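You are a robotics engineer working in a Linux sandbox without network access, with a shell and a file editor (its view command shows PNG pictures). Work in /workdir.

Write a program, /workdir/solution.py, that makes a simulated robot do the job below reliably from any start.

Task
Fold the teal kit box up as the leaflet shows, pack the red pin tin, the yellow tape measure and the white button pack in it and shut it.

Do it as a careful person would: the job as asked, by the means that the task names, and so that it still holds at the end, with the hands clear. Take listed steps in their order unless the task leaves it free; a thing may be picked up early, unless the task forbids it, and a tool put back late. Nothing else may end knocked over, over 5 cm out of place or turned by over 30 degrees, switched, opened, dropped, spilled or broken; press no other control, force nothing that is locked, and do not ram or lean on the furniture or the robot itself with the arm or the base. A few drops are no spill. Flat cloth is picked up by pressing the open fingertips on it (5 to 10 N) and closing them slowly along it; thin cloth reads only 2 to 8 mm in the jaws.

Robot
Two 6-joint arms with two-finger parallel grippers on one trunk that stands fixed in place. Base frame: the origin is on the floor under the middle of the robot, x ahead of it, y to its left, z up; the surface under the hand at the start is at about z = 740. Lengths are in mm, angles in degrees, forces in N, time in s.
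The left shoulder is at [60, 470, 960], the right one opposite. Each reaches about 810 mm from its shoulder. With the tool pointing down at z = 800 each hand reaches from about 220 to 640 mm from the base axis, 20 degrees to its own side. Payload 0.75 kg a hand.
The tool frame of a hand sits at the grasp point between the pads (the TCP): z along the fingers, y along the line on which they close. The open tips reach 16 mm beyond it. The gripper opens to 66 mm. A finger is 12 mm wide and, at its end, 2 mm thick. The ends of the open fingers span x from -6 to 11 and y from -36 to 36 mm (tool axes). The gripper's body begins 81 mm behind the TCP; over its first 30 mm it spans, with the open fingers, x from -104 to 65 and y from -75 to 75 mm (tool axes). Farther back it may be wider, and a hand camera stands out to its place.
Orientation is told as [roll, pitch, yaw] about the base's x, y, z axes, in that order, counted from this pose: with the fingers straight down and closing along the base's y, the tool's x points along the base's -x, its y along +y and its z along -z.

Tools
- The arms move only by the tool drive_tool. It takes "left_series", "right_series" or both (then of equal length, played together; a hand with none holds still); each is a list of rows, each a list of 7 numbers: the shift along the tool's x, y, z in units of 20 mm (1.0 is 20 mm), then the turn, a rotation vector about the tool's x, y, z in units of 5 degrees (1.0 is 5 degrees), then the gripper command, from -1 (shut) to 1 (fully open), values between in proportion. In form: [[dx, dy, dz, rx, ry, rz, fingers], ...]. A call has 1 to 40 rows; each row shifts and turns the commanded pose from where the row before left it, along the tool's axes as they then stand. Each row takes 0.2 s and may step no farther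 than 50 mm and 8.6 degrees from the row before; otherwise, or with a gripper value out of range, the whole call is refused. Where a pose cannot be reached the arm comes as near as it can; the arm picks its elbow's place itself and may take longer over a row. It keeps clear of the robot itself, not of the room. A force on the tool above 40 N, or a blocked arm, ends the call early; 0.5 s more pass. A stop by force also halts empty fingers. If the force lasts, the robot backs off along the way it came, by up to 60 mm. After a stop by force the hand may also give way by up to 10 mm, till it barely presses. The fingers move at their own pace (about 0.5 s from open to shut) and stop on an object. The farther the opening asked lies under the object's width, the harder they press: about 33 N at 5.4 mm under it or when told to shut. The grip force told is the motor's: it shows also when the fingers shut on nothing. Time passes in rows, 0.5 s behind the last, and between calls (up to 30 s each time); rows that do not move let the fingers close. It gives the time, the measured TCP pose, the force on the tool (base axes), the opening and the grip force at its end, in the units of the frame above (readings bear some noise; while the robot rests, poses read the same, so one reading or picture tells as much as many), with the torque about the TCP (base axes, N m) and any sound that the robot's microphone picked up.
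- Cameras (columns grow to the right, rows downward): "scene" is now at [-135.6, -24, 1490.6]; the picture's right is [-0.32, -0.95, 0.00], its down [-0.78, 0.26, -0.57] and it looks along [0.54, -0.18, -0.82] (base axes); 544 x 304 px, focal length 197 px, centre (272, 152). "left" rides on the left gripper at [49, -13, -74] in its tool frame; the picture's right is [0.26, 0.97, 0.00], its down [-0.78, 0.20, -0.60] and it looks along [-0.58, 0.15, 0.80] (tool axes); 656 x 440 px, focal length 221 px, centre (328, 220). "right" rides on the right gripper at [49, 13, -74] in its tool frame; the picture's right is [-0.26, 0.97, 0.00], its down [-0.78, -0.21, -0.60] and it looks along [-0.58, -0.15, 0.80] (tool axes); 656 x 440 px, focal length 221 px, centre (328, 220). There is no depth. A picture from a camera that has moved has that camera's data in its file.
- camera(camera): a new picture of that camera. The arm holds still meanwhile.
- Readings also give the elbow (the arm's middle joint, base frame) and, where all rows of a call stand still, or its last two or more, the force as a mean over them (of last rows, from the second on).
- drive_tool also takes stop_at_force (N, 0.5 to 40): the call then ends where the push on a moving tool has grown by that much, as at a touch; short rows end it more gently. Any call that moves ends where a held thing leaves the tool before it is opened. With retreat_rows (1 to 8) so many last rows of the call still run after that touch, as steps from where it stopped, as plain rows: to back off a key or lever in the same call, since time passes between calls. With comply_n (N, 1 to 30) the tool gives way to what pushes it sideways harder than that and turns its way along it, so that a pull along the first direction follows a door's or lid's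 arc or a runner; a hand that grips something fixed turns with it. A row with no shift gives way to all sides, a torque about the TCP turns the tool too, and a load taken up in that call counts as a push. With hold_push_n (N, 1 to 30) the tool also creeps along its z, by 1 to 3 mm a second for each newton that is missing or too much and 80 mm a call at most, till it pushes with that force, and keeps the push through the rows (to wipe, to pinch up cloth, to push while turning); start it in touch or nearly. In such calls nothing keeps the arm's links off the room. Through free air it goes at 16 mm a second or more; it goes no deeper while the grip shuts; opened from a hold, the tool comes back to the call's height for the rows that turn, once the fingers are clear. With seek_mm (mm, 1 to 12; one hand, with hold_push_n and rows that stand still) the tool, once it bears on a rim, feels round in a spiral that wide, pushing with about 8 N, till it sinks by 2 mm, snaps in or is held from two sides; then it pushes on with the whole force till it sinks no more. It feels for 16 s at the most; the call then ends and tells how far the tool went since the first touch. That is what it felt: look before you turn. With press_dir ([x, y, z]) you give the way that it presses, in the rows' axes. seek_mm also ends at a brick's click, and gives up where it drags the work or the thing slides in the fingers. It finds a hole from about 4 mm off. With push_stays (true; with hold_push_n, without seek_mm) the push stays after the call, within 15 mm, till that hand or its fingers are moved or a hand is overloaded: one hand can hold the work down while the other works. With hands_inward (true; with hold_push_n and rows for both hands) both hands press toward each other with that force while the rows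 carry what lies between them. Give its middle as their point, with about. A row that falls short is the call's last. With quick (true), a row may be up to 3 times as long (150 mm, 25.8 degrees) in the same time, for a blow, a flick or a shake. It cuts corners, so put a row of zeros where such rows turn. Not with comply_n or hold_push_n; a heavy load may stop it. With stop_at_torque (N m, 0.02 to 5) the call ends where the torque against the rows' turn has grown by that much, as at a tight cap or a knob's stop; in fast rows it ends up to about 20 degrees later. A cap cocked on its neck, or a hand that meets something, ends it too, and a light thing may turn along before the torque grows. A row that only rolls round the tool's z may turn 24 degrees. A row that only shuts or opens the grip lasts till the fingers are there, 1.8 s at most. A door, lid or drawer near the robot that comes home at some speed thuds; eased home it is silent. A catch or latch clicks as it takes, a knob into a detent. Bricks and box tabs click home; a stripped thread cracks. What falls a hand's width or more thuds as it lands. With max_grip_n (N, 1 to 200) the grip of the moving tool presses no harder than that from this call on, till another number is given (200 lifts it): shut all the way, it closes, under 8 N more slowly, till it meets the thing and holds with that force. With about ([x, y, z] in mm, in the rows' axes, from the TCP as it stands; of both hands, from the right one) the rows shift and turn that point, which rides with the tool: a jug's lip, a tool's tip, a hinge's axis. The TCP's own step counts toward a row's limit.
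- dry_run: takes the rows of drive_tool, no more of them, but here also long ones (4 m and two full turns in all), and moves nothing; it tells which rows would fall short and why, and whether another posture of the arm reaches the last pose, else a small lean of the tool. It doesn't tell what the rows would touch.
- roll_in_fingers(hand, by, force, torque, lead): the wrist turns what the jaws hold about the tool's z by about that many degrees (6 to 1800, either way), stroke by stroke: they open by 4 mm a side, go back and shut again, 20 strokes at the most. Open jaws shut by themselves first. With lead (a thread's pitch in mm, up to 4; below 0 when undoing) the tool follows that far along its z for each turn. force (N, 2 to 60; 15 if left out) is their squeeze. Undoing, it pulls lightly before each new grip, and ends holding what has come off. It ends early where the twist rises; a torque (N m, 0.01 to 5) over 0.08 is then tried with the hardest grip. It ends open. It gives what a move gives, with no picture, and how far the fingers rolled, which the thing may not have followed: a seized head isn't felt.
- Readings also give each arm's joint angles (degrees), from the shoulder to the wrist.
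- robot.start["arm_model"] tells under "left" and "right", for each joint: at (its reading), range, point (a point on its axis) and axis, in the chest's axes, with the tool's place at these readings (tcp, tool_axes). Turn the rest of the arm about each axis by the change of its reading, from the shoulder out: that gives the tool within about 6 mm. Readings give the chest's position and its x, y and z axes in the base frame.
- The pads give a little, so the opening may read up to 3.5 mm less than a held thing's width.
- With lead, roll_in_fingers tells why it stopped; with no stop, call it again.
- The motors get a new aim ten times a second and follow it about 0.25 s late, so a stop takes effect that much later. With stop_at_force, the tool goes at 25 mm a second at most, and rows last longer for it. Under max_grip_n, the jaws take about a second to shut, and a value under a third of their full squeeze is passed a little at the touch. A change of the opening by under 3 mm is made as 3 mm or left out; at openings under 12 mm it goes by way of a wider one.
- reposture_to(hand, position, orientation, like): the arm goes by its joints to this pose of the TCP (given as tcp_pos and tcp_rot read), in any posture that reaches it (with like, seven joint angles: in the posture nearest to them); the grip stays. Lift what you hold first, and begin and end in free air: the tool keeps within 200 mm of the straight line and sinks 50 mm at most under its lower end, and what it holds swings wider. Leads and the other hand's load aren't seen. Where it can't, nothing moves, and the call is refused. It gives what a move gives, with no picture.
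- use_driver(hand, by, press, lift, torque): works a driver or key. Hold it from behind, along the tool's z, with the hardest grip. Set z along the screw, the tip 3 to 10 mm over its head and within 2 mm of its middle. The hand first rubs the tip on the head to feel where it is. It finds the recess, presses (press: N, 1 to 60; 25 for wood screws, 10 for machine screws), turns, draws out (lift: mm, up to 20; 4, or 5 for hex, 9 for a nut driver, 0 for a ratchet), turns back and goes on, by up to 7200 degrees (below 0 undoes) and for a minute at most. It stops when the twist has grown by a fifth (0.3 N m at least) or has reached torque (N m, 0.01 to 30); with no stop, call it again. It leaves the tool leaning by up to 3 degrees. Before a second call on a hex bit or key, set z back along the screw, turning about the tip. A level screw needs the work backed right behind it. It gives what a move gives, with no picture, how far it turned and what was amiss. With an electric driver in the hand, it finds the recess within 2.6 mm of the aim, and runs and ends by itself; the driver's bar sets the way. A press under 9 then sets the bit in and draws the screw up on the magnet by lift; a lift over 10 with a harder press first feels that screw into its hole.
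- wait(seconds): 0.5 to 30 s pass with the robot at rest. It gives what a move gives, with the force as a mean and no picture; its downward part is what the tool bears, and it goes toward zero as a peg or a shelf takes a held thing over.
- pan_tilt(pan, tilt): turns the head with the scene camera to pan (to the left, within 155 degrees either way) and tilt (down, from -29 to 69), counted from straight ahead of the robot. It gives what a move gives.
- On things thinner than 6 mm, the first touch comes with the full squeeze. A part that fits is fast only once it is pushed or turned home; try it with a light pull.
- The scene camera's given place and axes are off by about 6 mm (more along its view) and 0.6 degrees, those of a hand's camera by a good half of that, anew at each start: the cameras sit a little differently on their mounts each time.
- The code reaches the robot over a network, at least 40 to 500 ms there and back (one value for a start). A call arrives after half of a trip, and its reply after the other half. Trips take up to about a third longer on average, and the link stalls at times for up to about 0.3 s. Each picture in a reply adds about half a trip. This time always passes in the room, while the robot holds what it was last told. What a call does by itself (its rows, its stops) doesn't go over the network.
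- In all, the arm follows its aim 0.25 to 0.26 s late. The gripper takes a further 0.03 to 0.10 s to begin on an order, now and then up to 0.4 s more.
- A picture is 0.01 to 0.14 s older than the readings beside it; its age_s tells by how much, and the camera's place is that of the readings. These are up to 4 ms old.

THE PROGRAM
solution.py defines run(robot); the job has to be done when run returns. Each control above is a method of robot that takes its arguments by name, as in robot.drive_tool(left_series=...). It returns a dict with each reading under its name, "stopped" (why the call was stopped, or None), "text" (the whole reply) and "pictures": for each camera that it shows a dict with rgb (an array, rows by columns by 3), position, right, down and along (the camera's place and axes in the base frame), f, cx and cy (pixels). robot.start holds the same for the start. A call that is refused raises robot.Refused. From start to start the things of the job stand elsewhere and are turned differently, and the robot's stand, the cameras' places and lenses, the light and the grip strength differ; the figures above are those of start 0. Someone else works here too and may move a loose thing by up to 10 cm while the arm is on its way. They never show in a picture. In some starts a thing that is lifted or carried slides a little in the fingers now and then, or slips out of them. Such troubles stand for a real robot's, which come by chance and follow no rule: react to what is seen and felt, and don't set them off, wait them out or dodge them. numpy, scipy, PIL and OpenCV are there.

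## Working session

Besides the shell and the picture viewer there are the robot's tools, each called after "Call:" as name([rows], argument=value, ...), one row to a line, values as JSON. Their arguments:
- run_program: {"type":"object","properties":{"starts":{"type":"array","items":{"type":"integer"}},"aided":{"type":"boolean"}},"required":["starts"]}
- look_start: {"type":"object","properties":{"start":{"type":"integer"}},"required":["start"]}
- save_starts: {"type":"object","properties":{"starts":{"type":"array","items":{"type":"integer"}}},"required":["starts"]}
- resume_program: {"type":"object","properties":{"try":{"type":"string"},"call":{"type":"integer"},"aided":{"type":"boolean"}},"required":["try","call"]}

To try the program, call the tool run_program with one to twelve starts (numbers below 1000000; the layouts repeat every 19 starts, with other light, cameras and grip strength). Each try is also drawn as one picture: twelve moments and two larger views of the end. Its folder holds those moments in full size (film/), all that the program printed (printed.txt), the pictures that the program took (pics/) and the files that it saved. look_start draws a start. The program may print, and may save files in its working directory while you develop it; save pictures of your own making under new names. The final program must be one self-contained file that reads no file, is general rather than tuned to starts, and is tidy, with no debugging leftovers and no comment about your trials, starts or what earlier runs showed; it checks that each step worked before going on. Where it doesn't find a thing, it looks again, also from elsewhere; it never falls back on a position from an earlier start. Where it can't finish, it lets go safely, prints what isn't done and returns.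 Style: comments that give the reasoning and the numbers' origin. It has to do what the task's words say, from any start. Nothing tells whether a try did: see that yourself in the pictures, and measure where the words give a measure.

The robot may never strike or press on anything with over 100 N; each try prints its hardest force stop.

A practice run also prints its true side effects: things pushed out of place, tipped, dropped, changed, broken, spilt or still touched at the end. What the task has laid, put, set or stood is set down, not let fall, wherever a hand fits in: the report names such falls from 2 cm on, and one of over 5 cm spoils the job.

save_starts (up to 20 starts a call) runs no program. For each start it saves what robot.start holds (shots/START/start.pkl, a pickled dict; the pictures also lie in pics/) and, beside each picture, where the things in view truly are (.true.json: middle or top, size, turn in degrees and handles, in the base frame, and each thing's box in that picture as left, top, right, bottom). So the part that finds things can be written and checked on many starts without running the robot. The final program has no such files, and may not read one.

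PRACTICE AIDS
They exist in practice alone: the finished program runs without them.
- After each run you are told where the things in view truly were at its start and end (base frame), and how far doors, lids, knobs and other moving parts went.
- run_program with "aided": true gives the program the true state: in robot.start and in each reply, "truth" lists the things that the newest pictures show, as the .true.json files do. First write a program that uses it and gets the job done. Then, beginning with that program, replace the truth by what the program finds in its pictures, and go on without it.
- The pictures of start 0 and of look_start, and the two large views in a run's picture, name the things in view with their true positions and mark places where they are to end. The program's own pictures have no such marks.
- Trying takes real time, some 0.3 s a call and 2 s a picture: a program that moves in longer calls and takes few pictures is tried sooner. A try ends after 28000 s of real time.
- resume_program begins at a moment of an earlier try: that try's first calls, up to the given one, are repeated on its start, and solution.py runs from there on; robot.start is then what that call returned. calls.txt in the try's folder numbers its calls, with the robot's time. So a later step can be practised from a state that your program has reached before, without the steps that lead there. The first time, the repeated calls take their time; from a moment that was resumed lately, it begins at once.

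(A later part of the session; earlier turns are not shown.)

Call:
run_program(starts=[19,20,21,22,23,24,25,26,27,28,29,30], aided=true)

```text
start 19: the program ran to its end; ended at 78 s after 29 calls; force stops 0; side effects: none; picture: runs/051_start19/film.png
truly, at the start (base frame, mm): teal kit box middle [278.0, 157.0, 741.0], turned 0.0 degrees; red pin tin middle [386.0, -134.0, 759.0], turned -176.0 degrees; teal kit box inside top [278.0, 159.0, 743.0], turned 0.0 degrees; yellow tape measure middle [388.0, -224.0, 758.0], turned 161.0 degrees; white button pack middle [389.0, -314.0, 759.0], turned 177.0 degrees; notions board middle [388.0, -224.0, 744.0], turned -179.0 degrees; teal kit box front wall middle [278.0, 55.0, 741.0], turned to -0.0 degrees (shut 90.0, open 0.0); teal kit box wall top middle [278.0, 26.0, 741.0], turned to -0.0 degrees (shut 90.0, open 0.0); teal kit box inner wall middle [278.0, -3.0, 741.0], turned to -0.0 degrees (shut 90.0, open 0.0); teal kit box right front ear middle [392.0, 54.0, 741.0], turned to -0.0 degrees (shut 90.0, open 0.0); teal kit box left front ear middle [163.0, 54.0, 741.0], turned to -0.0 degrees (shut 90.0, open 0.0); teal kit box right side middle [392.0, 157.0, 741.0], turned to 0.0 degrees (shut 90.0, open 0.0); teal kit box left side middle [163.0, 157.0, 741.0], turned to 0.0 degrees (shut 90.0, open 0.0); teal kit box back wall middle [278.0, 259.0, 741.0], turned to -0.0 degrees (shut 90.0, open 0.0); box leaflet middle [583.0, 126.0, 873.0], turned -91.0 degrees; teal kit box right back ear middle [392.0, 259.0, 741.0], turned to 0.0 degrees (shut 90.0, open 0.0)
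truly, at the end (base frame, mm): teal kit box middle [278.0, 157.0, 741.0], turned 0.0 degrees; red pin tin middle [386.0, -134.0, 759.0], turned -176.0 degrees; teal kit box inside top [278.0, 159.0, 743.0], turned 0.0 degrees; yellow tape measure middle [388.0, -224.0, 758.0], turned 161.0 degrees; white button pack middle [389.0, -314.0, 759.0], turned 177.0 degrees; notions board middle [388.0, -224.0, 744.0], turned -179.0 degrees; teal kit box lid flap middle [277.0, 449.0, 741.0], turned to 0.0 degrees (shut 90.0, open 0.0); teal kit box right lid wing middle [382.0, 359.0, 741.0], turned to 0.0 degrees (shut 90.0, open 0.0); teal kit box lid middle [278.0, 356.0, 741.0], turned to 0.0 degrees (shut 90.0, open 0.0); teal kit box left lid wing middle [174.0, 359.0, 741.0], turned to 0.0 degrees (shut 90.0, open 0.0); teal kit box back wall middle [278.0, 259.0, 741.0], turned to -0.0 degrees (shut 90.0, open 0.0); teal kit box right back ear middle [392.0, 259.0, 741.0], turned to 0.0 degrees (shut 90.0, open 0.0); teal kit box left back ear middle [163.0, 258.0, 741.0], turned to 0.0 degrees (shut 90.0, open 0.0); teal kit box inner wall middle [278.0, -3.0, 741.0], turned to -0.0 degrees (shut 90.0, open 0.0); teal kit box wall top middle [278.0, 26.0, 741.0], turned to -0.0 degrees (shut 90.0, open 0.0)
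truly, parts that move: teal kit box front wall turns from 90 (shut) to 0 (open) degrees: -0 at the start, -0 to -0 on the way, -0 at the end; teal kit box wall top turns from 90 (shut) to 0 (open) degrees: -0 at the start, -0 to -0 on the way, -0 at the end; teal kit box inner wall turns from 90 (shut) to 0 (open) degrees: -0 at the start, -0 to -0 on the way, -0 at the end; teal kit box right front ear turns from 90 (shut) to 0 (open) degrees: -0 at the start, -0 to -0 on the way, -0 at the end; teal kit box left front ear turns from 90 (shut) to 0 (open) degrees: -0 at the start, -0 to -0 on the way, -0 at the end; teal kit box right side turns from 90 (shut) to 0 (open) degrees: 0 at the start, 0 to 0 on the way, 0 at the end; teal kit box left side turns from 90 (shut) to 0 (open) degrees: 0 at the start, 0 to 0 on the way, 0 at the end; teal kit box back wall turns from 90 (shut) to 0 (open) degrees: -0 at the start, -0 to -0 on the way, -0 at the end
wall 9840 295 cpu 7 t 72.1 MB 209

start 20: the program ran to its end; ended at 74 s after 29 calls; force stops 0; side effects: none; picture: runs/051_start20/film.png
truly, at the start (base frame, mm): teal kit box middle [302.0, 161.0, 741.0], turned 16.0 degrees; red pin tin middle [383.0, -234.0, 759.0], turned -62.0 degrees; teal kit box inside top [301.0, 163.0, 743.0], turned 16.0 degrees; yellow tape measure middle [465.0, -196.0, 758.0], turned -85.0 degrees; white button pack middle [546.0, -157.0, 759.0], turned -69.0 degrees; notions board middle [465.0, -196.0, 744.0], turned -65.0 degrees; teal kit box front wall middle [330.0, 63.0, 741.0], turned to -0.0 degrees (shut 90.0, open 0.0); teal kit box right side middle [412.0, 193.0, 741.0], turned to 0.0 degrees (shut 90.0, open 0.0); teal kit box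 back wall middle [274.0, 260.0, 741.0], turned to -0.0 degrees (shut 90.0, open 0.0); teal kit box wall top middle [338.0, 35.0, 741.0], turned to -0.0 degrees (shut 90.0, open 0.0); teal kit box left side middle [192.0, 130.0, 741.0], turned to 0.0 degrees (shut 90.0, open 0.0); box leaflet middle [563.0, 160.0, 873.0], turned -91.0 degrees; teal kit box right front ear middle [440.0, 94.0, 741.0], turned to -0.0 degrees (shut 90.0, open 0.0); teal kit box inner wall middle [346.0, 8.0, 741.0], turned to -0.0 degrees (shut 90.0, open 0.0); teal kit box right back ear middle [384.0, 291.0, 741.0], turned to 0.0 degrees (shut 90.0, open 0.0); teal kit box left front ear middle [220.0, 31.0, 741.0], turned to -0.0 degrees (shut 90.0, open 0.0)
truly, at the end (base frame, mm): teal kit box middle [302.0, 161.0, 741.0], turned 16.0 degrees; red pin tin middle [383.0, -234.0, 759.0], turned -62.0 degrees; teal kit box inside top [301.0, 163.0, 743.0], turned 16.0 degrees; yellow tape measure middle [465.0, -196.0, 758.0], turned -85.0 degrees; white button pack middle [546.0, -157.0, 759.0], turned -69.0 degrees; teal kit box lid flap middle [222.0, 442.0, 741.0], turned to 0.0 degrees (shut 90.0, open 0.0); teal kit box right lid wing middle [346.0, 385.0, 741.0], turned to 0.0 degrees (shut 90.0, open 0.0); notions board middle [465.0, -196.0, 744.0], turned -65.0 degrees; teal kit box lid middle [247.0, 353.0, 741.0], turned to 0.0 degrees (shut 90.0, open 0.0); teal kit box right back ear middle [384.0, 291.0, 741.0], turned to 0.0 degrees (shut 90.0, open 0.0); teal kit box left lid wing middle [146.0, 327.0, 741.0], turned to 0.0 degrees (shut 90.0, open 0.0); teal kit box back wall middle [274.0, 260.0, 741.0], turned to -0.0 degrees (shut 90.0, open 0.0); teal kit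 box inner wall middle [346.0, 8.0, 741.0], turned to -0.0 degrees (shut 90.0, open 0.0); teal kit box left back ear middle [164.0, 228.0, 741.0], turned to 0.0 degrees (shut 90.0, open 0.0); teal kit box right side middle [412.0, 193.0, 741.0], turned to 0.0 degrees (shut 90.0, open 0.0); teal kit box wall top middle [338.0, 35.0, 741.0], turned to -0.0 degrees (shut 90.0, open 0.0)
truly, parts that move: teal kit box front wall turns from 90 (shut) to 0 (open) degrees: -0 at the start, -0 to -0 on the way, -0 at the end; teal kit box right side turns from 90 (shut) to 0 (open) degrees: 0 at the start, 0 to 0 on the way, 0 at the end; teal kit box back wall turns from 90 (shut) to 0 (open) degrees: -0 at the start, -0 to -0 on the way, -0 at the end; teal kit box wall top turns from 90 (shut) to 0 (open) degrees: -0 at the start, -0 to -0 on the way, -0 at the end; teal kit box left side turns from 90 (shut) to 0 (open) degrees: 0 at the start, 0 to 0 on the way, 0 at the end; teal kit box right front ear turns from 90 (shut) to 0 (open) degrees: -0 at the start, -0 to -0 on the way, -0 at the end; teal kit box inner wall turns from 90 (shut) to 0 (open) degrees: -0 at the start, -0 to -0 on the way, -0 at the end; teal kit box right back ear turns from 90 (shut) to 0 (open) degrees: 0 at the start, 0 to 0 on the way, 0 at the end
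wall 9787 295 cpu 9 t 67.1 MB 209

start 21: the program ran to its end; ended at 60 s after 27 calls; force stops 0; side effects: none; picture: runs/051_start21/film.png
truly, at the start (base frame, mm): teal kit box middle [453.0, 83.0, 741.0], turned 5.0 degrees; red pin tin middle [450.0, -206.0, 759.0], turned -103.0 degrees; teal kit box inside top [453.0, 85.0, 743.0], turned 5.0 degrees; yellow tape measure middle [537.0, -230.0, 758.0], turned -126.0 degrees; white button pack middle [624.0, -255.0, 759.0], turned -110.0 degrees; teal kit box left side middle [339.0, 73.0, 741.0], turned to 0.0 degrees (shut 90.0, open 0.0); teal kit box left front ear middle [348.0, -29.0, 741.0], turned to -0.0 degrees (shut 90.0, open 0.0); teal kit box left back ear middle [330.0, 174.0, 741.0], turned to 0.0 degrees (shut 90.0, open 0.0); teal kit box front wall middle [462.0, -19.0, 741.0], turned to -0.0 degrees (shut 90.0, open 0.0); teal kit box back wall middle [444.0, 185.0, 741.0], turned to -0.0 degrees (shut 90.0, open 0.0); teal kit box wall top middle [464.0, -47.0, 741.0], turned to -0.0 degrees (shut 90.0, open 0.0); teal kit box inner wall middle [467.0, -76.0, 741.0], turned to -0.0 degrees (shut 90.0, open 0.0); teal kit box left lid wing middle [332.0, 276.0, 741.0], turned to 0.0 degrees (shut 90.0, open 0.0); teal kit box right side middle [567.0, 93.0, 741.0], turned to 0.0 degrees (shut 90.0, open 0.0); teal kit box lid middle [435.0, 282.0, 741.0], turned to 0.0 degrees (shut 90.0, open 0.0); teal kit box right front ear middle [576.0, -9.0, 741.0], turned to -0.0 degrees (shut 90.0, open 0.0)
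truly, at the end (base frame, mm): teal kit box middle [453.0, 83.0, 741.0], turned 5.0 degrees; red pin tin middle [450.0, -206.0, 759.0], turned -103.0 degrees; teal kit box inside top [453.0, 85.0, 743.0], turned 5.0 degrees; yellow tape measure middle [537.0, -230.0, 758.0], turned -126.0 degrees; white button pack middle [624.0, -255.0, 759.0], turned -110.0 degrees; teal kit box lid flap middle [427.0, 374.0, 741.0], turned to 0.0 degrees (shut 90.0, open 0.0); notions board middle [537.0, -230.0, 744.0], turned -106.0 degrees; teal kit box left lid wing middle [332.0, 276.0, 741.0], turned to 0.0 degrees (shut 90.0, open 0.0); teal kit box lid middle [435.0, 282.0, 741.0], turned to 0.0 degrees (shut 90.0, open 0.0); teal kit box inner wall middle [467.0, -76.0, 741.0], turned to -0.0 degrees (shut 90.0, open 0.0); teal kit box left front ear middle [348.0, -29.0, 741.0], turned to -0.0 degrees (shut 90.0, open 0.0); teal kit box wall top middle [464.0, -47.0, 741.0], turned to -0.0 degrees (shut 90.0, open 0.0); teal kit box right lid wing middle [539.0, 294.0, 741.0], turned to 0.0 degrees (shut 90.0, open 0.0); teal kit box front wall middle [462.0, -19.0, 741.0], turned to -0.0 degrees (shut 90.0, open 0.0); teal kit box left back ear middle [330.0, 174.0, 741.0], turned to 0.0 degrees (shut 90.0, open 0.0); teal kit box back wall middle [444.0, 185.0, 741.0], turned to -0.0 degrees (shut 90.0, open 0.0)
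truly, parts that move: teal kit box left side turns from 90 (shut) to 0 (open) degrees: 0 at the start, 0 to 0 on the way, 0 at the end; teal kit box left front ear turns from 90 (shut) to 0 (open) degrees: -0 at the start, -0 to -0 on the way, -0 at the end; teal kit box left back ear turns from 90 (shut) to 0 (open) degrees: 0 at the start, 0 to 0 on the way, 0 at the end; teal kit box front wall turns from 90 (shut) to 0 (open) degrees: -0 at the start, -0 to -0 on the way, -0 at the end; teal kit box back wall turns from 90 (shut) to 0 (open) degrees: -0 at the start, -0 to -0 on the way, -0 at the end; teal kit box wall top turns from 90 (shut) to 0 (open) degrees: -0 at the start, -0 to -0 on the way, -0 at the end; teal kit box inner wall turns from 90 (shut) to 0 (open) degrees: -0 at the start, -0 to -0 on the way, -0 at the end; teal kit box left lid wing turns from 90 (shut) to 0 (open) degrees: 0 at the start, 0 to 0 on the way, 0 at the end
wall 9738 241 cpu 9 t 52.2 MB 209

start 22: the program ran to its end; ended at 59 s after 27 calls; force stops 0; side effects: none; picture: runs/051_start22/film.png
truly, at the start (base frame, mm): teal kit box middle [343.0, 57.0, 741.0], turned 18.0 degrees; red pin tin middle [393.0, -222.0, 759.0], turned -77.0 degrees; teal kit box inside top [342.0, 59.0, 743.0], turned 18.0 degrees; yellow tape measure middle [481.0, -206.0, 758.0], turned -100.0 degrees; white button pack middle [570.0, -191.0, 759.0], turned -84.0 degrees; teal kit box back wall middle [311.0, 154.0, 741.0], turned to -0.0 degrees (shut 90.0, open 0.0); teal kit box right side middle [452.0, 92.0, 741.0], turned to 0.0 degrees (shut 90.0, open 0.0); teal kit box inner wall middle [391.0, -95.0, 741.0], turned to -0.0 degrees (shut 90.0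, open 0.0); teal kit box front wall middle [374.0, -40.0, 741.0], turned to -0.0 degrees (shut 90.0, open 0.0); notions board middle [481.0, -206.0, 744.0], turned -80.0 degrees; teal kit box left side middle [233.0, 22.0, 741.0], turned to 0.0 degrees (shut 90.0, open 0.0); teal kit box wall top middle [382.0, -68.0, 741.0], turned to -0.0 degrees (shut 90.0, open 0.0); teal kit box right back ear middle [421.0, 189.0, 741.0], turned to 0.0 degrees (shut 90.0, open 0.0); teal kit box left back ear middle [203.0, 119.0, 741.0], turned to 0.0 degrees (shut 90.0, open 0.0); teal kit box right front ear middle [483.0, -6.0, 741.0], turned to -0.0 degrees (shut 90.0, open 0.0); teal kit box left front ear middle [264.0, -75.0, 741.0], turned to -0.0 degrees (shut 90.0, open 0.0)
truly, at the end (base frame, mm): teal kit box middle [343.0, 57.0, 741.0], turned 18.0 degrees; red pin tin middle [393.0, -222.0, 759.0], turned -77.0 degrees; teal kit box inside top [342.0, 59.0, 743.0], turned 18.0 degrees; yellow tape measure middle [481.0, -206.0, 758.0], turned -100.0 degrees; white button pack middle [570.0, -191.0, 759.0], turned -84.0 degrees; notions board middle [481.0, -206.0, 744.0], turned -80.0 degrees; teal kit box lid flap middle [254.0, 335.0, 741.0], turned to 0.0 degrees (shut 90.0, open 0.0); teal kit box inner wall middle [391.0, -95.0, 741.0], turned to -0.0 degrees (shut 90.0, open 0.0); teal kit box right lid wing middle [380.0, 281.0, 741.0], turned to 0.0 degrees (shut 90.0, open 0.0); teal kit box left front ear middle [264.0, -75.0, 741.0], turned to -0.0 degrees (shut 90.0, open 0.0); teal kit box wall top middle [382.0, -68.0, 741.0], turned to -0.0 degrees (shut 90.0, open 0.0); teal kit box lid middle [282.0, 247.0, 741.0], turned to 0.0 degrees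 (shut 90.0, open 0.0); teal kit box front wall middle [374.0, -40.0, 741.0], turned to -0.0 degrees (shut 90.0, open 0.0); teal kit box left lid wing middle [182.0, 218.0, 741.0], turned to 0.0 degrees (shut 90.0, open 0.0); teal kit box right back ear middle [421.0, 189.0, 741.0], turned to 0.0 degrees (shut 90.0, open 0.0); teal kit box right front ear middle [483.0, -6.0, 741.0], turned to -0.0 degrees (shut 90.0, open 0.0)
truly, parts that move: teal kit box back wall turns from 90 (shut) to 0 (open) degrees: -0 at the start, -0 to -0 on the way, -0 at the end; teal kit box right side turns from 90 (shut) to 0 (open) degrees: 0 at the start, 0 to 0 on the way, 0 at the end; teal kit box inner wall turns from 90 (shut) to 0 (open) degrees: -0 at the start, -0 to -0 on the way, -0 at the end; teal kit box front wall turns from 90 (shut) to 0 (open) degrees: -0 at the start, -0 to -0 on the way, -0 at the end; teal kit box left side turns from 90 (shut) to 0 (open) degrees: 0 at the start, 0 to 0 on the way, 0 at the end; teal kit box wall top turns from 90 (shut) to 0 (open) degrees: -0 at the start, -0 to -0 on the way, -0 at the end; teal kit box right back ear turns from 90 (shut) to 0 (open) degrees: 0 at the start, 0 to 0 on the way, 0 at the end; teal kit box left back ear turns from 90 (shut) to 0 (open) degrees: 0 at the start, 0 to 0 on the way, 0 at the end
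wall 9847 231 cpu 8 t 52.4 MB 209

start 23: the program ran to its end; ended at 90 s after 31 calls; force stops 0; side effects: none; picture: runs/051_start23/film.png
truly, at the start (base frame, mm): teal kit box middle [300.0, 7.0, 741.0], turned 25.0 degrees; red pin tin middle [548.0, -260.0, 759.0], turned 88.0 degrees; teal kit box inside top [300.0, 9.0, 743.0], turned 25.0 degrees; yellow tape measure middle [458.0, -253.0, 758.0], turned 65.0 degrees; white button pack middle [369.0, -245.0, 759.0], turned 81.0 degrees; teal kit box right side middle [404.0, 56.0, 741.0], turned to -0.0 degrees (shut 90.0, open 0.0); teal kit box front wall middle [344.0, -85.0, 741.0], turned to -0.0 degrees (shut 90.0, open 0.0); teal kit box right front ear middle [448.0, -36.0, 741.0], turned to -0.0 degrees (shut 90.0, open 0.0); teal kit box wall top middle [357.0, -111.0, 741.0], turned to -0.0 degrees (shut 90.0, open 0.0); teal kit box back wall middle [256.0, 99.0, 741.0], turned to -0.0 degrees (shut 90.0, open 0.0); notions board middle [458.0, -253.0, 744.0], turned 85.0 degrees; box leaflet middle [565.0, 112.0, 873.0], turned -87.0 degrees; teal kit box right back ear middle [360.0, 148.0, 741.0], turned to 0.0 degrees (shut 90.0, open 0.0); teal kit box inner wall middle [369.0, -137.0, 741.0], turned to -0.0 degrees (shut 90.0, open 0.0); teal kit box left side middle [197.0, -42.0, 741.0], turned to 0.0 degrees (shut 90.0, open 0.0); teal kit box left front ear middle [241.0, -135.0, 741.0], turned to -0.0 degrees (shut 90.0, open 0.0)
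truly, at the end (base frame, mm): teal kit box middle [300.0, 7.0, 741.0], turned 25.0 degrees; red pin tin middle [548.0, -260.0, 759.0], turned 88.0 degrees; teal kit box inside top [300.0, 9.0, 743.0], turned 25.0 degrees; yellow tape measure middle [458.0, -253.0, 758.0], turned 65.0 degrees; white button pack middle [369.0, -245.0, 759.0], turned 81.0 degrees; notions board middle [458.0, -253.0, 744.0], turned 85.0 degrees; teal kit box inner wall middle [369.0, -137.0, 741.0], turned to -0.0 degrees (shut 90.0, open 0.0); teal kit box left front ear middle [241.0, -135.0, 741.0], turned to -0.0 degrees (shut 90.0, open 0.0); teal kit box wall top middle [357.0, -111.0, 741.0], turned to -0.0 degrees (shut 90.0, open 0.0); teal kit box front wall middle [344.0, -85.0, 741.0], turned to -0.0 degrees (shut 90.0, open 0.0); teal kit box right lid wing middle [307.0, 235.0, 741.0], turned to 0.0 degrees (shut 90.0, open 0.0); teal kit box lid flap middle [175.0, 270.0, 741.0], turned to 0.0 degrees (shut 90.0, open 0.0); teal kit box left side middle [197.0, -42.0, 741.0], turned to 0.0 degrees (shut 90.0, open 0.0); teal kit box right front ear middle [448.0, -36.0, 741.0], turned to -0.0 degrees (shut 90.0, open 0.0); teal kit box lid middle [215.0, 187.0, 741.0], turned to -0.0 degrees (shut 90.0, open 0.0)
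truly, parts that move: teal kit box right side turns from 90 (shut) to 0 (open) degrees: -0 at the start, -0 to -0 on the way, -0 at the end; teal kit box front wall turns from 90 (shut) to 0 (open) degrees: -0 at the start, -0 to -0 on the way, -0 at the end; teal kit box right front ear turns from 90 (shut) to 0 (open) degrees: -0 at the start, -0 to -0 on the way, -0 at the end; teal kit box wall top turns from 90 (shut) to 0 (open) degrees: -0 at the start, -0 to -0 on the way, -0 at the end; teal kit box back wall turns from 90 (shut) to 0 (open) degrees: -0 at the start, -0 to -0 on the way, -0 at the end; teal kit box right back ear turns from 90 (shut) to 0 (open) degrees: 0 at the start, 0 to 0 on the way, 0 at the end; teal kit box inner wall turns from 90 (shut) to 0 (open) degrees: -0 at the start, -0 to -0 on the way, -0 at the end; teal kit box left side turns from 90 (shut) to 0 (open) degrees: 0 at the start, 0 to 0 on the way, 0 at the end
wall 9840 334 cpu 7 t 83.2 MB 209

start 24: the program ran to its end; ended at 71 s after 29 calls; force stops 0; side effects: none; picture: runs/051_start24/film.png
truly, at the start (base frame, mm): teal kit box middle [403.0, 144.0, 741.0], turned -7.0 degrees; red pin tin middle [632.0, -187.0, 759.0], turned 81.0 degrees; teal kit box inside top [403.0, 146.0, 743.0], turned -7.0 degrees; yellow tape measure middle [544.0, -169.0, 758.0], turned 58.0 degrees; white button pack middle [456.0, -151.0, 759.0], turned 74.0 degrees; teal kit box inner wall middle [382.0, -14.0, 741.0], turned to -0.0 degrees (shut 90.0, open 0.0); teal kit box wall top middle [386.0, 14.0, 741.0], turned to -0.0 degrees (shut 90.0, open 0.0); teal kit box front wall middle [390.0, 43.0, 741.0], turned to -0.0 degrees (shut 90.0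, open 0.0); teal kit box left side middle [289.0, 159.0, 741.0], turned to 0.0 degrees (shut 90.0, open 0.0); teal kit box left front ear middle [276.0, 57.0, 741.0], turned to -0.0 degrees (shut 90.0, open 0.0); notions board middle [544.0, -169.0, 744.0], turned 78.0 degrees; teal kit box right front ear middle [503.0, 28.0, 741.0], turned to -0.0 degrees (shut 90.0, open 0.0); teal kit box left back ear middle [302.0, 260.0, 741.0], turned to 0.0 degrees (shut 90.0, open 0.0); teal kit box back wall middle [416.0, 245.0, 741.0], turned to -0.0 degrees (shut 90.0, open 0.0); teal kit box right side middle [516.0, 129.0, 741.0], turned to 0.0 degrees (shut 90.0, open 0.0); teal kit box right back ear middle [529.0, 230.0, 741.0], turned to 0.0 degrees (shut 90.0, open 0.0)
truly, at the end (base frame, mm): teal kit box middle [403.0, 144.0, 741.0], turned -7.0 degrees; red pin tin middle [632.0, -187.0, 759.0], turned 81.0 degrees; teal kit box inside top [403.0, 146.0, 743.0], turned -7.0 degrees; yellow tape measure middle [544.0, -169.0, 758.0], turned 58.0 degrees; white button pack middle [456.0, -151.0, 759.0], turned 74.0 degrees; teal kit box lid flap middle [440.0, 433.0, 741.0], turned to 0.0 degrees (shut 90.0, open 0.0); teal kit box left lid wing middle [326.0, 358.0, 741.0], turned to 0.0 degrees (shut 90.0, open 0.0); teal kit box lid middle [428.0, 342.0, 741.0], turned to 0.0 degrees (shut 90.0, open 0.0); notions board middle [544.0, -169.0, 744.0], turned 78.0 degrees; teal kit box left back ear middle [302.0, 260.0, 741.0], turned to 0.0 degrees (shut 90.0, open 0.0); teal kit box right lid wing middle [532.0, 331.0, 741.0], turned to 0.0 degrees (shut 90.0, open 0.0); teal kit box back wall middle [416.0, 245.0, 741.0], turned to -0.0 degrees (shut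 90.0, open 0.0); teal kit box inner wall middle [382.0, -14.0, 741.0], turned to -0.0 degrees (shut 90.0, open 0.0); teal kit box wall top middle [386.0, 14.0, 741.0], turned to -0.0 degrees (shut 90.0, open 0.0); teal kit box right back ear middle [529.0, 230.0, 741.0], turned to 0.0 degrees (shut 90.0, open 0.0)
truly, parts that move: teal kit box inner wall turns from 90 (shut) to 0 (open) degrees: -0 at the start, -0 to -0 on the way, -0 at the end; teal kit box wall top turns from 90 (shut) to 0 (open) degrees: -0 at the start, -0 to -0 on the way, -0 at the end; teal kit box front wall turns from 90 (shut) to 0 (open) degrees: -0 at the start, -0 to -0 on the way, -0 at the end; teal kit box left side turns from 90 (shut) to 0 (open) degrees: 0 at the start, 0 to 0 on the way, 0 at the end; teal kit box left front ear turns from 90 (shut) to 0 (open) degrees: -0 at the start, -0 to -0 on the way, -0 at the end; teal kit box right front ear turns from 90 (shut) to 0 (open) degrees: -0 at the start, -0 to -0 on the way, -0 at the end; teal kit box left back ear turns from 90 (shut) to 0 (open) degrees: 0 at the start, 0 to 0 on the way, 0 at the end; teal kit box back wall turns from 90 (shut) to 0 (open) degrees: -0 at the start, -0 to -0 on the way, -0 at the end
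wall 9736 278 cpu 9 t 64.3 MB 209

start 25: the program ran to its end; ended at 75 s after 29 calls; force stops 0; side effects: none; picture: runs/051_start25/film.png
truly, at the start (base frame, mm): teal kit box middle [287.0, 42.0, 741.0], turned -17.0 degrees; red pin tin middle [482.0, -280.0, 759.0], turned 75.0 degrees; teal kit box inside top [288.0, 44.0, 743.0], turned -17.0 degrees; yellow tape measure middle [397.0, -252.0, 758.0], turned 52.0 degrees; white button pack middle [311.0, -224.0, 759.0], turned 68.0 degrees; teal kit box right side middle [396.0, 8.0, 741.0], turned to 0.0 degrees (shut 90.0, open 0.0); teal kit box right back ear middle [427.0, 105.0, 741.0], turned to 0.0 degrees (shut 90.0, open 0.0); teal kit box back wall middle [318.0, 140.0, 741.0], turned to -0.0 degrees (shut 90.0, open 0.0); teal kit box right front ear middle [365.0, -90.0, 741.0], turned to -0.0 degrees (shut 90.0, open 0.0); teal kit box front wall middle [256.0, -55.0, 741.0], turned to -0.0 degrees (shut 90.0, open 0.0); box leaflet middle [580.0, 110.0, 873.0], turned -94.0 degrees; teal kit box wall top middle [248.0, -83.0, 741.0], turned to -0.0 degrees (shut 90.0, open 0.0); teal kit box left side middle [178.0, 77.0, 741.0], turned to 0.0 degrees (shut 90.0, open 0.0); teal kit box inner wall middle [239.0, -110.0, 741.0], turned to -0.0 degrees (shut 90.0, open 0.0); notions board middle [397.0, -252.0, 744.0], turned 72.0 degrees; teal kit box right lid wing middle [447.0, 204.0, 741.0], turned to 0.0 degrees (shut 90.0, open 0.0)
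truly, at the end (base frame, mm): teal kit box middle [287.0, 42.0, 741.0], turned -17.0 degrees; red pin tin middle [482.0, -280.0, 759.0], turned 75.0 degrees; teal kit box inside top [288.0, 44.0, 743.0], turned -17.0 degrees; yellow tape measure middle [397.0, -252.0, 758.0], turned 52.0 degrees; white button pack middle [311.0, -224.0, 759.0], turned 68.0 degrees; notions board middle [397.0, -252.0, 744.0], turned 72.0 degrees; teal kit box lid flap middle [375.0, 321.0, 741.0], turned to 0.0 degrees (shut 90.0, open 0.0); teal kit box inner wall middle [239.0, -110.0, 741.0], turned to -0.0 degrees (shut 90.0, open 0.0); teal kit box right front ear middle [365.0, -90.0, 741.0], turned to -0.0 degrees (shut 90.0, open 0.0); teal kit box wall top middle [248.0, -83.0, 741.0], turned to -0.0 degrees (shut 90.0, open 0.0); teal kit box left lid wing middle [249.0, 267.0, 741.0], turned to 0.0 degrees (shut 90.0, open 0.0); teal kit box front wall middle [256.0, -55.0, 741.0], turned to -0.0 degrees (shut 90.0, open 0.0); teal kit box lid middle [347.0, 233.0, 741.0], turned to 0.0 degrees (shut 90.0, open 0.0); teal kit box right side middle [396.0, 8.0, 741.0], turned to 0.0 degrees (shut 90.0, open 0.0); teal kit box right lid wing middle [447.0, 204.0, 741.0], turned to 0.0 degrees (shut 90.0, open 0.0); teal kit box left front ear middle [147.0, -21.0, 741.0], turned to -0.0 degrees (shut 90.0, open 0.0)
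truly, parts that move: teal kit box right side turns from 90 (shut) to 0 (open) degrees: 0 at the start, 0 to 0 on the way, 0 at the end; teal kit box right back ear turns from 90 (shut) to 0 (open) degrees: 0 at the start, 0 to 0 on the way, 0 at the end; teal kit box back wall turns from 90 (shut) to 0 (open) degrees: -0 at the start, -0 to -0 on the way, -0 at the end; teal kit box right front ear turns from 90 (shut) to 0 (open) degrees: -0 at the start, -0 to -0 on the way, -0 at the end; teal kit box front wall turns from 90 (shut) to 0 (open) degrees: -0 at the start, -0 to -0 on the way, -0 at the end; teal kit box wall top turns from 90 (shut) to 0 (open) degrees: -0 at the start, -0 to -0 on the way, -0 at the end; teal kit box left side turns from 90 (shut) to 0 (open) degrees: 0 at the start, 0 to 0 on the way, 0 at the end; teal kit box inner wall turns from 90 (shut) to 0 (open) degrees: -0 at the start, -0 to -0 on the way, -0 at the end
wall 9738 293 cpu 9 t 67.2 MB 209

start 26: the program ran to its end; ended at 70 s after 29 calls; force stops 0; side effects: none; picture: runs/051_start26/film.png
truly, at the start (base frame, mm): teal kit box middle [293.0, 81.0, 741.0], turned -5.0 degrees; red pin tin middle [333.0, -176.0, 759.0], turned -122.0 degrees; teal kit box inside top [293.0, 83.0, 743.0], turned -5.0 degrees; yellow tape measure middle [406.0, -228.0, 758.0], turned -145.0 degrees; white button pack middle [480.0, -280.0, 759.0], turned -129.0 degrees; teal kit box front wall middle [284.0, -21.0, 741.0], turned to -0.0 degrees (shut 90.0, open 0.0); teal kit box wall top middle [282.0, -49.0, 741.0], turned to -0.0 degrees (shut 90.0, open 0.0); teal kit box inner wall middle [280.0, -78.0, 741.0], turned to -0.0 degrees (shut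 90.0, open 0.0); teal kit box right front ear middle [399.0, -31.0, 741.0], turned to -0.0 degrees (shut 90.0, open 0.0); teal kit box right side middle [407.0, 72.0, 741.0], turned to 0.0 degrees (shut 90.0, open 0.0); teal kit box left side middle [179.0, 91.0, 741.0], turned to 0.0 degrees (shut 90.0, open 0.0); teal kit box back wall middle [302.0, 183.0, 741.0], turned to -0.0 degrees (shut 90.0, open 0.0); notions board middle [406.0, -228.0, 744.0], turned -125.0 degrees; teal kit box right back ear middle [416.0, 173.0, 741.0], turned to 0.0 degrees (shut 90.0, open 0.0); teal kit box left back ear middle [188.0, 192.0, 741.0], turned to 0.0 degrees (shut 90.0, open 0.0); box leaflet middle [567.0, 159.0, 873.0], turned -87.0 degrees
truly, at the end (base frame, mm): teal kit box middle [293.0, 81.0, 741.0], turned -5.0 degrees; red pin tin middle [333.0, -176.0, 759.0], turned -122.0 degrees; teal kit box inside top [293.0, 83.0, 743.0], turned -5.0 degrees; yellow tape measure middle [406.0, -228.0, 758.0], turned -145.0 degrees; white button pack middle [480.0, -280.0, 759.0], turned -129.0 degrees; notions board middle [406.0, -228.0, 744.0], turned -125.0 degrees; teal kit box lid flap middle [318.0, 372.0, 741.0], turned to 0.0 degrees (shut 90.0, open 0.0); teal kit box inner wall middle [280.0, -78.0, 741.0], turned to -0.0 degrees (shut 90.0, open 0.0); teal kit box lid middle [310.0, 280.0, 741.0], turned to 0.0 degrees (shut 90.0, open 0.0); teal kit box left lid wing middle [207.0, 292.0, 741.0], turned to 0.0 degrees (shut 90.0, open 0.0); teal kit box right lid wing middle [414.0, 274.0, 741.0], turned to 0.0 degrees (shut 90.0, open 0.0); teal kit box wall top middle [282.0, -49.0, 741.0], turned to -0.0 degrees (shut 90.0, open 0.0); teal kit box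 right front ear middle [399.0, -31.0, 741.0], turned to -0.0 degrees (shut 90.0, open 0.0); teal kit box front wall middle [284.0, -21.0, 741.0], turned to -0.0 degrees (shut 90.0, open 0.0); teal kit box left front ear middle [170.0, -11.0, 741.0], turned to -0.0 degrees (shut 90.0, open 0.0); teal kit box back wall middle [302.0, 183.0, 741.0], turned to -0.0 degrees (shut 90.0, open 0.0)
truly, parts that move: teal kit box front wall turns from 90 (shut) to 0 (open) degrees: -0 at the start, -0 to -0 on the way, -0 at the end; teal kit box wall top turns from 90 (shut) to 0 (open) degrees: -0 at the start, -0 to -0 on the way, -0 at the end; teal kit box inner wall turns from 90 (shut) to 0 (open) degrees: -0 at the start, -0 to -0 on the way, -0 at the end; teal kit box right front ear turns from 90 (shut) to 0 (open) degrees: -0 at the start, -0 to -0 on the way, -0 at the end; teal kit box right side turns from 90 (shut) to 0 (open) degrees: 0 at the start, 0 to 0 on the way, 0 at the end; teal kit box left side turns from 90 (shut) to 0 (open) degrees: 0 at the start, 0 to 0 on the way, 0 at the end; teal kit box back wall turns from 90 (shut) to 0 (open) degrees: -0 at the start, -0 to -0 on the way, -0 at the end; teal kit box right back ear turns from 90 (shut) to 0 (open) degrees: 0 at the start, 0 to 0 on the way, 0 at the end
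wall 9785 272 cpu 7 t 65.3 MB 209

start 27: the program ran to its end; ended at 78 s after 29 calls; force stops 0; side effects: none; picture: runs/051_start27/film.png
truly, at the start (base frame, mm): teal kit box middle [341.0, 162.0, 741.0], turned -5.0 degrees; red pin tin middle [404.0, -143.0, 759.0], turned 151.0 degrees; teal kit box inside top [341.0, 163.0, 743.0], turned -5.0 degrees; yellow tape measure middle [357.0, -219.0, 758.0], turned 128.0 degrees; white button pack middle [310.0, -296.0, 759.0], turned 144.0 degrees; teal kit box front wall middle [331.0, 60.0, 741.0], turned to -0.0 degrees (shut 90.0, open 0.0); teal kit box wall top middle [329.0, 31.0, 741.0], turned to -0.0 degrees (shut 90.0, open 0.0); teal kit box inner wall middle [326.0, 3.0, 741.0], turned to -0.0 degrees (shut 90.0, open 0.0); teal kit box right front ear middle [445.0, 49.0, 741.0], turned to -0.0 degrees (shut 90.0, open 0.0); teal kit box right side middle [455.0, 151.0, 741.0], turned to 0.0 degrees (shut 90.0, open 0.0); teal kit box left front ear middle [217.0, 70.0, 741.0], turned to -0.0 degrees (shut 90.0, open 0.0); teal kit box left side middle [226.0, 172.0, 741.0], turned to 0.0 degrees (shut 90.0, open 0.0); teal kit box back wall middle [350.0, 264.0, 741.0], turned to -0.0 degrees (shut 90.0, open 0.0); teal kit box right back ear middle [464.0, 253.0, 741.0], turned to 0.0 degrees (shut 90.0, open 0.0); teal kit box left back ear middle [236.0, 273.0, 741.0], turned to 0.0 degrees (shut 90.0, open 0.0); box leaflet middle [620.0, 153.0, 873.0], turned -91.0 degrees
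truly, at the end (base frame, mm): teal kit box middle [341.0, 162.0, 741.0], turned -5.0 degrees; red pin tin middle [404.0, -143.0, 759.0], turned 151.0 degrees; teal kit box inside top [341.0, 163.0, 743.0], turned -5.0 degrees; yellow tape measure middle [357.0, -219.0, 758.0], turned 128.0 degrees; white button pack middle [310.0, -296.0, 759.0], turned 144.0 degrees; notions board middle [357.0, -219.0, 744.0], turned 148.0 degrees; teal kit box lid flap middle [367.0, 452.0, 741.0], turned to 0.0 degrees (shut 90.0, open 0.0); teal kit box lid middle [359.0, 360.0, 741.0], turned to 0.0 degrees (shut 90.0, open 0.0); teal kit box left lid wing middle [255.0, 373.0, 741.0], turned to 0.0 degrees (shut 90.0, open 0.0); teal kit box right lid wing middle [462.0, 354.0, 741.0], turned to 0.0 degrees (shut 90.0, open 0.0); teal kit box back wall middle [350.0, 264.0, 741.0], turned to -0.0 degrees (shut 90.0, open 0.0); teal kit box left back ear middle [236.0, 273.0, 741.0], turned to 0.0 degrees (shut 90.0, open 0.0); teal kit box right back ear middle [464.0, 253.0, 741.0], turned to 0.0 degrees (shut 90.0, open 0.0); teal kit box inner wall middle [326.0, 3.0, 741.0], turned to -0.0 degrees (shut 90.0, open 0.0); teal kit box wall top middle [329.0, 31.0, 741.0], turned to -0.0 degrees (shut 90.0, open 0.0)
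truly, parts that move: teal kit box front wall turns from 90 (shut) to 0 (open) degrees: -0 at the start, -0 to -0 on the way, -0 at the end; teal kit box wall top turns from 90 (shut) to 0 (open) degrees: -0 at the start, -0 to -0 on the way, -0 at the end; teal kit box inner wall turns from 90 (shut) to 0 (open) degrees: -0 at the start, -0 to -0 on the way, -0 at the end; teal kit box right front ear turns from 90 (shut) to 0 (open) degrees: -0 at the start, -0 to -0 on the way, -0 at the end; teal kit box right side turns from 90 (shut) to 0 (open) degrees: 0 at the start, 0 to 0 on the way, 0 at the end; teal kit box left front ear turns from 90 (shut) to 0 (open) degrees: -0 at the start, -0 to -0 on the way, -0 at the end; teal kit box left side turns from 90 (shut) to 0 (open) degrees: 0 at the start, 0 to 0 on the way, 0 at the end; teal kit box back wall turns from 90 (shut) to 0 (open) degrees: -0 at the start, -0 to -0 on the way, -0 at the end
wall 9844 293 cpu 8 t 70.5 MB 209

start 28: the program ran to its end; ended at 74 s after 29 calls; force stops 0; side effects: none; picture: runs/051_start28/film.png
truly, at the start (base frame, mm): teal kit box middle [304.0, 22.0, 741.0], turned 27.0 degrees; red pin tin middle [278.0, -313.0, 759.0], turned -87.0 degrees; teal kit box inside top [303.0, 23.0, 743.0], turned 27.0 degrees; yellow tape measure middle [368.0, -312.0, 758.0], turned -110.0 degrees; white button pack middle [458.0, -311.0, 759.0], turned -94.0 degrees; teal kit box front wall middle [350.0, -69.0, 741.0], turned to -0.0 degrees (shut 90.0, open 0.0); teal kit box left side middle [202.0, -30.0, 741.0], turned to 0.0 degrees (shut 90.0, open 0.0); teal kit box left front ear middle [248.0, -122.0, 741.0], turned to -0.0 degrees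 (shut 90.0, open 0.0); teal kit box wall top middle [364.0, -95.0, 741.0], turned to -0.0 degrees (shut 90.0, open 0.0); teal kit box inner wall middle [376.0, -120.0, 741.0], turned to -0.0 degrees (shut 90.0, open 0.0); notions board middle [368.0, -312.0, 744.0], turned -90.0 degrees; teal kit box back wall middle [257.0, 113.0, 741.0], turned to -0.0 degrees (shut 90.0, open 0.0); teal kit box left back ear middle [156.0, 60.0, 741.0], turned to 0.0 degrees (shut 90.0, open 0.0); teal kit box right side middle [406.0, 74.0, 741.0], turned to -0.0 degrees (shut 90.0, open 0.0); teal kit box right front ear middle [452.0, -17.0, 741.0], turned to -0.0 degrees (shut 90.0, open 0.0); teal kit box right back ear middle [360.0, 164.0, 741.0], turned to 0.0 degrees (shut 90.0, open 0.0)
truly, at the end (base frame, mm): teal kit box middle [304.0, 22.0, 741.0], turned 27.0 degrees; red pin tin middle [278.0, -313.0, 759.0], turned -87.0 degrees; teal kit box inside top [303.0, 23.0, 743.0], turned 27.0 degrees; yellow tape measure middle [368.0, -312.0, 758.0], turned -110.0 degrees; white button pack middle [458.0, -311.0, 759.0], turned -94.0 degrees; notions board middle [368.0, -312.0, 744.0], turned -90.0 degrees; teal kit box inner wall middle [376.0, -120.0, 741.0], turned to -0.0 degrees (shut 90.0, open 0.0); teal kit box left front ear middle [248.0, -122.0, 741.0], turned to -0.0 degrees (shut 90.0, open 0.0); teal kit box wall top middle [364.0, -95.0, 741.0], turned to -0.0 degrees (shut 90.0, open 0.0); teal kit box front wall middle [350.0, -69.0, 741.0], turned to -0.0 degrees (shut 90.0, open 0.0); teal kit box right lid wing middle [304.0, 249.0, 741.0], turned to 0.0 degrees (shut 90.0, open 0.0); teal kit box lid flap middle [171.0, 282.0, 741.0], turned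 to 0.0 degrees (shut 90.0, open 0.0); teal kit box left side middle [202.0, -30.0, 741.0], turned to 0.0 degrees (shut 90.0, open 0.0); teal kit box right front ear middle [452.0, -17.0, 741.0], turned to -0.0 degrees (shut 90.0, open 0.0); teal kit box lid middle [213.0, 199.0, 741.0], turned to -0.0 degrees (shut 90.0, open 0.0)
truly, parts that move: teal kit box front wall turns from 90 (shut) to 0 (open) degrees: -0 at the start, -0 to -0 on the way, -0 at the end; teal kit box left side turns from 90 (shut) to 0 (open) degrees: 0 at the start, 0 to 0 on the way, 0 at the end; teal kit box left front ear turns from 90 (shut) to 0 (open) degrees: -0 at the start, -0 to -0 on the way, -0 at the end; teal kit box wall top turns from 90 (shut) to 0 (open) degrees: -0 at the start, -0 to -0 on the way, -0 at the end; teal kit box inner wall turns from 90 (shut) to 0 (open) degrees: -0 at the start, -0 to -0 on the way, -0 at the end; teal kit box back wall turns from 90 (shut) to 0 (open) degrees: -0 at the start, -0 to -0 on the way, -0 at the end; teal kit box left back ear turns from 90 (shut) to 0 (open) degrees: 0 at the start, 0 to 0 on the way, 0 at the end; teal kit box right side turns from 90 (shut) to 0 (open) degrees: -0 at the start, -0 to -0 on the way, -0 at the end
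wall 9784 287 cpu 8 t 67.4 MB 209

start 29: the program ran to its end; ended at 79 s after 29 calls; force stops 0; side effects: none; picture: runs/051_start29/film.png
truly, at the start (base frame, mm): teal kit box middle [273.0, 165.0, 741.0], turned -20.0 degrees; red pin tin middle [479.0, -141.0, 759.0], turned 123.0 degrees; teal kit box inside top [273.0, 167.0, 743.0], turned -20.0 degrees; yellow tape measure middle [402.0, -186.0, 758.0], turned 100.0 degrees; white button pack middle [324.0, -232.0, 759.0], turned 116.0 degrees; teal kit box right side middle [380.0, 125.0, 741.0], turned to 0.0 degrees (shut 90.0, open 0.0); box leaflet middle [577.0, 161.0, 873.0], turned -89.0 degrees; teal kit box right back ear middle [416.0, 220.0, 741.0], turned to 0.0 degrees (shut 90.0, open 0.0); teal kit box back wall middle [308.0, 261.0, 741.0], turned to -0.0 degrees (shut 90.0, open 0.0); teal kit box right front ear middle [344.0, 29.0, 741.0], turned to -0.0 degrees (shut 90.0, open 0.0); notions board middle [402.0, -186.0, 744.0], turned 120.0 degrees; teal kit box right lid wing middle [441.0, 318.0, 741.0], turned to 0.0 degrees (shut 90.0, open 0.0); teal kit box front wall middle [237.0, 69.0, 741.0], turned to -0.0 degrees (shut 90.0, open 0.0); teal kit box lid middle [342.0, 352.0, 741.0], turned to 0.0 degrees (shut 90.0, open 0.0); teal kit box wall top middle [227.0, 42.0, 741.0], turned to -0.0 degrees (shut 90.0, open 0.0); teal kit box inner wall middle [217.0, 15.0, 741.0], turned to -0.0 degrees (shut 90.0, open 0.0)
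truly, at the end (base frame, mm): teal kit box middle [273.0, 165.0, 741.0], turned -20.0 degrees; red pin tin middle [479.0, -141.0, 759.0], turned 123.0 degrees; teal kit box inside top [273.0, 167.0, 743.0], turned -20.0 degrees; yellow tape measure middle [402.0, -186.0, 758.0], turned 100.0 degrees; white button pack middle [324.0, -232.0, 759.0], turned 116.0 degrees; teal kit box lid flap middle [374.0, 438.0, 741.0], turned to 0.0 degrees (shut 90.0, open 0.0); notions board middle [402.0, -186.0, 744.0], turned 120.0 degrees; teal kit box left lid wing middle [246.0, 391.0, 741.0], turned to 0.0 degrees (shut 90.0, open 0.0); teal kit box lid middle [342.0, 352.0, 741.0], turned to 0.0 degrees (shut 90.0, open 0.0); teal kit box right lid wing middle [441.0, 318.0, 741.0], turned to 0.0 degrees (shut 90.0, open 0.0); teal kit box left back ear middle [201.0, 300.0, 741.0], turned to 0.0 degrees (shut 90.0, open 0.0); teal kit box back wall middle [308.0, 261.0, 741.0], turned to -0.0 degrees (shut 90.0, open 0.0); teal kit box right back ear middle [416.0, 220.0, 741.0], turned to 0.0 degrees (shut 90.0, open 0.0); teal kit box right front ear middle [344.0, 29.0, 741.0], turned to -0.0 degrees (shut 90.0, open 0.0); teal kit box inner wall middle [217.0, 15.0, 741.0], turned to -0.0 degrees (shut 90.0, open 0.0)
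truly, parts that move: teal kit box right side turns from 90 (shut) to 0 (open) degrees: 0 at the start, 0 to 0 on the way, 0 at the end; teal kit box right back ear turns from 90 (shut) to 0 (open) degrees: 0 at the start, 0 to 0 on the way, 0 at the end; teal kit box back wall turns from 90 (shut) to 0 (open) degrees: -0 at the start, -0 to -0 on the way, -0 at the end; teal kit box right front ear turns from 90 (shut) to 0 (open) degrees: -0 at the start, -0 to -0 on the way, -0 at the end; teal kit box right lid wing turns from 90 (shut) to 0 (open) degrees: 0 at the start, 0 to 0 on the way, 0 at the end; teal kit box front wall turns from 90 (shut) to 0 (open) degrees: -0 at the start, -0 to -0 on the way, -0 at the end; teal kit box lid turns from 90 (shut) to 0 (open) degrees: 0 at the start, 0 to 0 on the way, 0 at the end; teal kit box wall top turns from 90 (shut) to 0 (open) degrees: -0 at the start, -0 to -0 on the way, -0 at the end
wall 9788 309 cpu 8 t 71.9 MB 210

start 30: the program ran to its end; ended at 63 s after 27 calls; force stops 0; side effects: none; picture: runs/051_start30/film.png
truly, at the start (base frame, mm): teal kit box middle [454.0, 84.0, 741.0], turned 8.0 degrees; red pin tin middle [412.0, -199.0, 759.0], turned -107.0 degrees; teal kit box inside top [453.0, 86.0, 743.0], turned 8.0 degrees; yellow tape measure middle [497.0, -230.0, 758.0], turned -130.0 degrees; white button pack middle [581.0, -262.0, 759.0], turned -114.0 degrees; teal kit box left side middle [340.0, 69.0, 741.0], turned to 0.0 degrees (shut 90.0, open 0.0); teal kit box left back ear middle [327.0, 170.0, 741.0], turned to 0.0 degrees (shut 90.0, open 0.0); teal kit box back wall middle [440.0, 185.0, 741.0], turned to -0.0 degrees (shut 90.0, open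 0.0); teal kit box left front ear middle [354.0, -33.0, 741.0], turned to -0.0 degrees (shut 90.0, open 0.0); teal kit box left lid wing middle [324.0, 271.0, 741.0], turned to 0.0 degrees (shut 90.0, open 0.0); teal kit box front wall middle [467.0, -17.0, 741.0], turned to -0.0 degrees (shut 90.0, open 0.0); teal kit box lid middle [427.0, 281.0, 741.0], turned to 0.0 degrees (shut 90.0, open 0.0); teal kit box wall top middle [471.0, -46.0, 741.0], turned to -0.0 degrees (shut 90.0, open 0.0); teal kit box inner wall middle [475.0, -74.0, 741.0], turned to -0.0 degrees (shut 90.0, open 0.0); teal kit box right side middle [567.0, 99.0, 741.0], turned to 0.0 degrees (shut 90.0, open 0.0); teal kit box right back ear middle [554.0, 200.0, 741.0], turned to 0.0 degrees (shut 90.0, open 0.0)
truly, at the end (base frame, mm): teal kit box middle [454.0, 84.0, 741.0], turned 8.0 degrees; red pin tin middle [412.0, -199.0, 759.0], turned -107.0 degrees; teal kit box inside top [453.0, 86.0, 743.0], turned 8.0 degrees; yellow tape measure middle [497.0, -230.0, 758.0], turned -130.0 degrees; white button pack middle [581.0, -262.0, 759.0], turned -114.0 degrees; teal kit box lid flap middle [415.0, 373.0, 741.0], turned to 0.0 degrees (shut 90.0, open 0.0); notions board middle [497.0, -230.0, 744.0], turned -110.0 degrees; teal kit box left lid wing middle [324.0, 271.0, 741.0], turned to 0.0 degrees (shut 90.0, open 0.0); teal kit box lid middle [427.0, 281.0, 741.0], turned to 0.0 degrees (shut 90.0, open 0.0); teal kit box inner wall middle [475.0, -74.0, 741.0], turned to -0.0 degrees (shut 90.0, open 0.0); teal kit box left front ear middle [354.0, -33.0, 741.0], turned to -0.0 degrees (shut 90.0, open 0.0); teal kit box right lid wing middle [530.0, 298.0, 741.0], turned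 to 0.0 degrees (shut 90.0, open 0.0); teal kit box wall top middle [471.0, -46.0, 741.0], turned to -0.0 degrees (shut 90.0, open 0.0); teal kit box front wall middle [467.0, -17.0, 741.0], turned to -0.0 degrees (shut 90.0, open 0.0); teal kit box left back ear middle [327.0, 170.0, 741.0], turned to 0.0 degrees (shut 90.0, open 0.0); teal kit box back wall middle [440.0, 185.0, 741.0], turned to -0.0 degrees (shut 90.0, open 0.0)
truly, parts that move: teal kit box left side turns from 90 (shut) to 0 (open) degrees: 0 at the start, 0 to 0 on the way, 0 at the end; teal kit box left back ear turns from 90 (shut) to 0 (open) degrees: 0 at the start, 0 to 0 on the way, 0 at the end; teal kit box back wall turns from 90 (shut) to 0 (open) degrees: -0 at the start, -0 to -0 on the way, -0 at the end; teal kit box left front ear turns from 90 (shut) to 0 (open) degrees: -0 at the start, -0 to -0 on the way, -0 at the end; teal kit box left lid wing turns from 90 (shut) to 0 (open) degrees: 0 at the start, 0 to 0 on the way, 0 at the end; teal kit box front wall turns from 90 (shut) to 0 (open) degrees: -0 at the start, -0 to -0 on the way, -0 at the end; teal kit box lid turns from 90 (shut) to 0 (open) degrees: 0 at the start, 0 to 0 on the way, 0 at the end; teal kit box wall top turns from 90 (shut) to 0 (open) degrees: -0 at the start, -0 to -0 on the way, -0 at the end
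wall 9737 252 cpu 9 t 54.8 MB 210
```

```bash
cd /workdir/runs; for d in 051*; do echo $d $(cat $d/printed.txt | tail -1); done
```

```text
051_start19 wall 9840 295 cpu 7 t 72.1 MB 209
051_start20 wall 9787 295 cpu 9 t 67.1 MB 209
051_start21 wall 9738 241 cpu 9 t 52.2 MB 209
051_start22 wall 9847 231 cpu 8 t 52.4 MB 209
051_start23 wall 9840 334 cpu 7 t 83.2 MB 209
051_start24 wall 9736 278 cpu 9 t 64.3 MB 209
051_start25 wall 9738 293 cpu 9 t 67.2 MB 209
051_start26 wall 9785 272 cpu 7 t 65.3 MB 209
051_start27 wall 9844 293 cpu 8 t 70.5 MB 209
051_start28 wall 9784 287 cpu 8 t 67.4 MB 209
051_start29 wall 9788 309 cpu 8 t 71.9 MB 210
051_start30 wall 9737 252 cpu 9 t 54.8 MB 210
```

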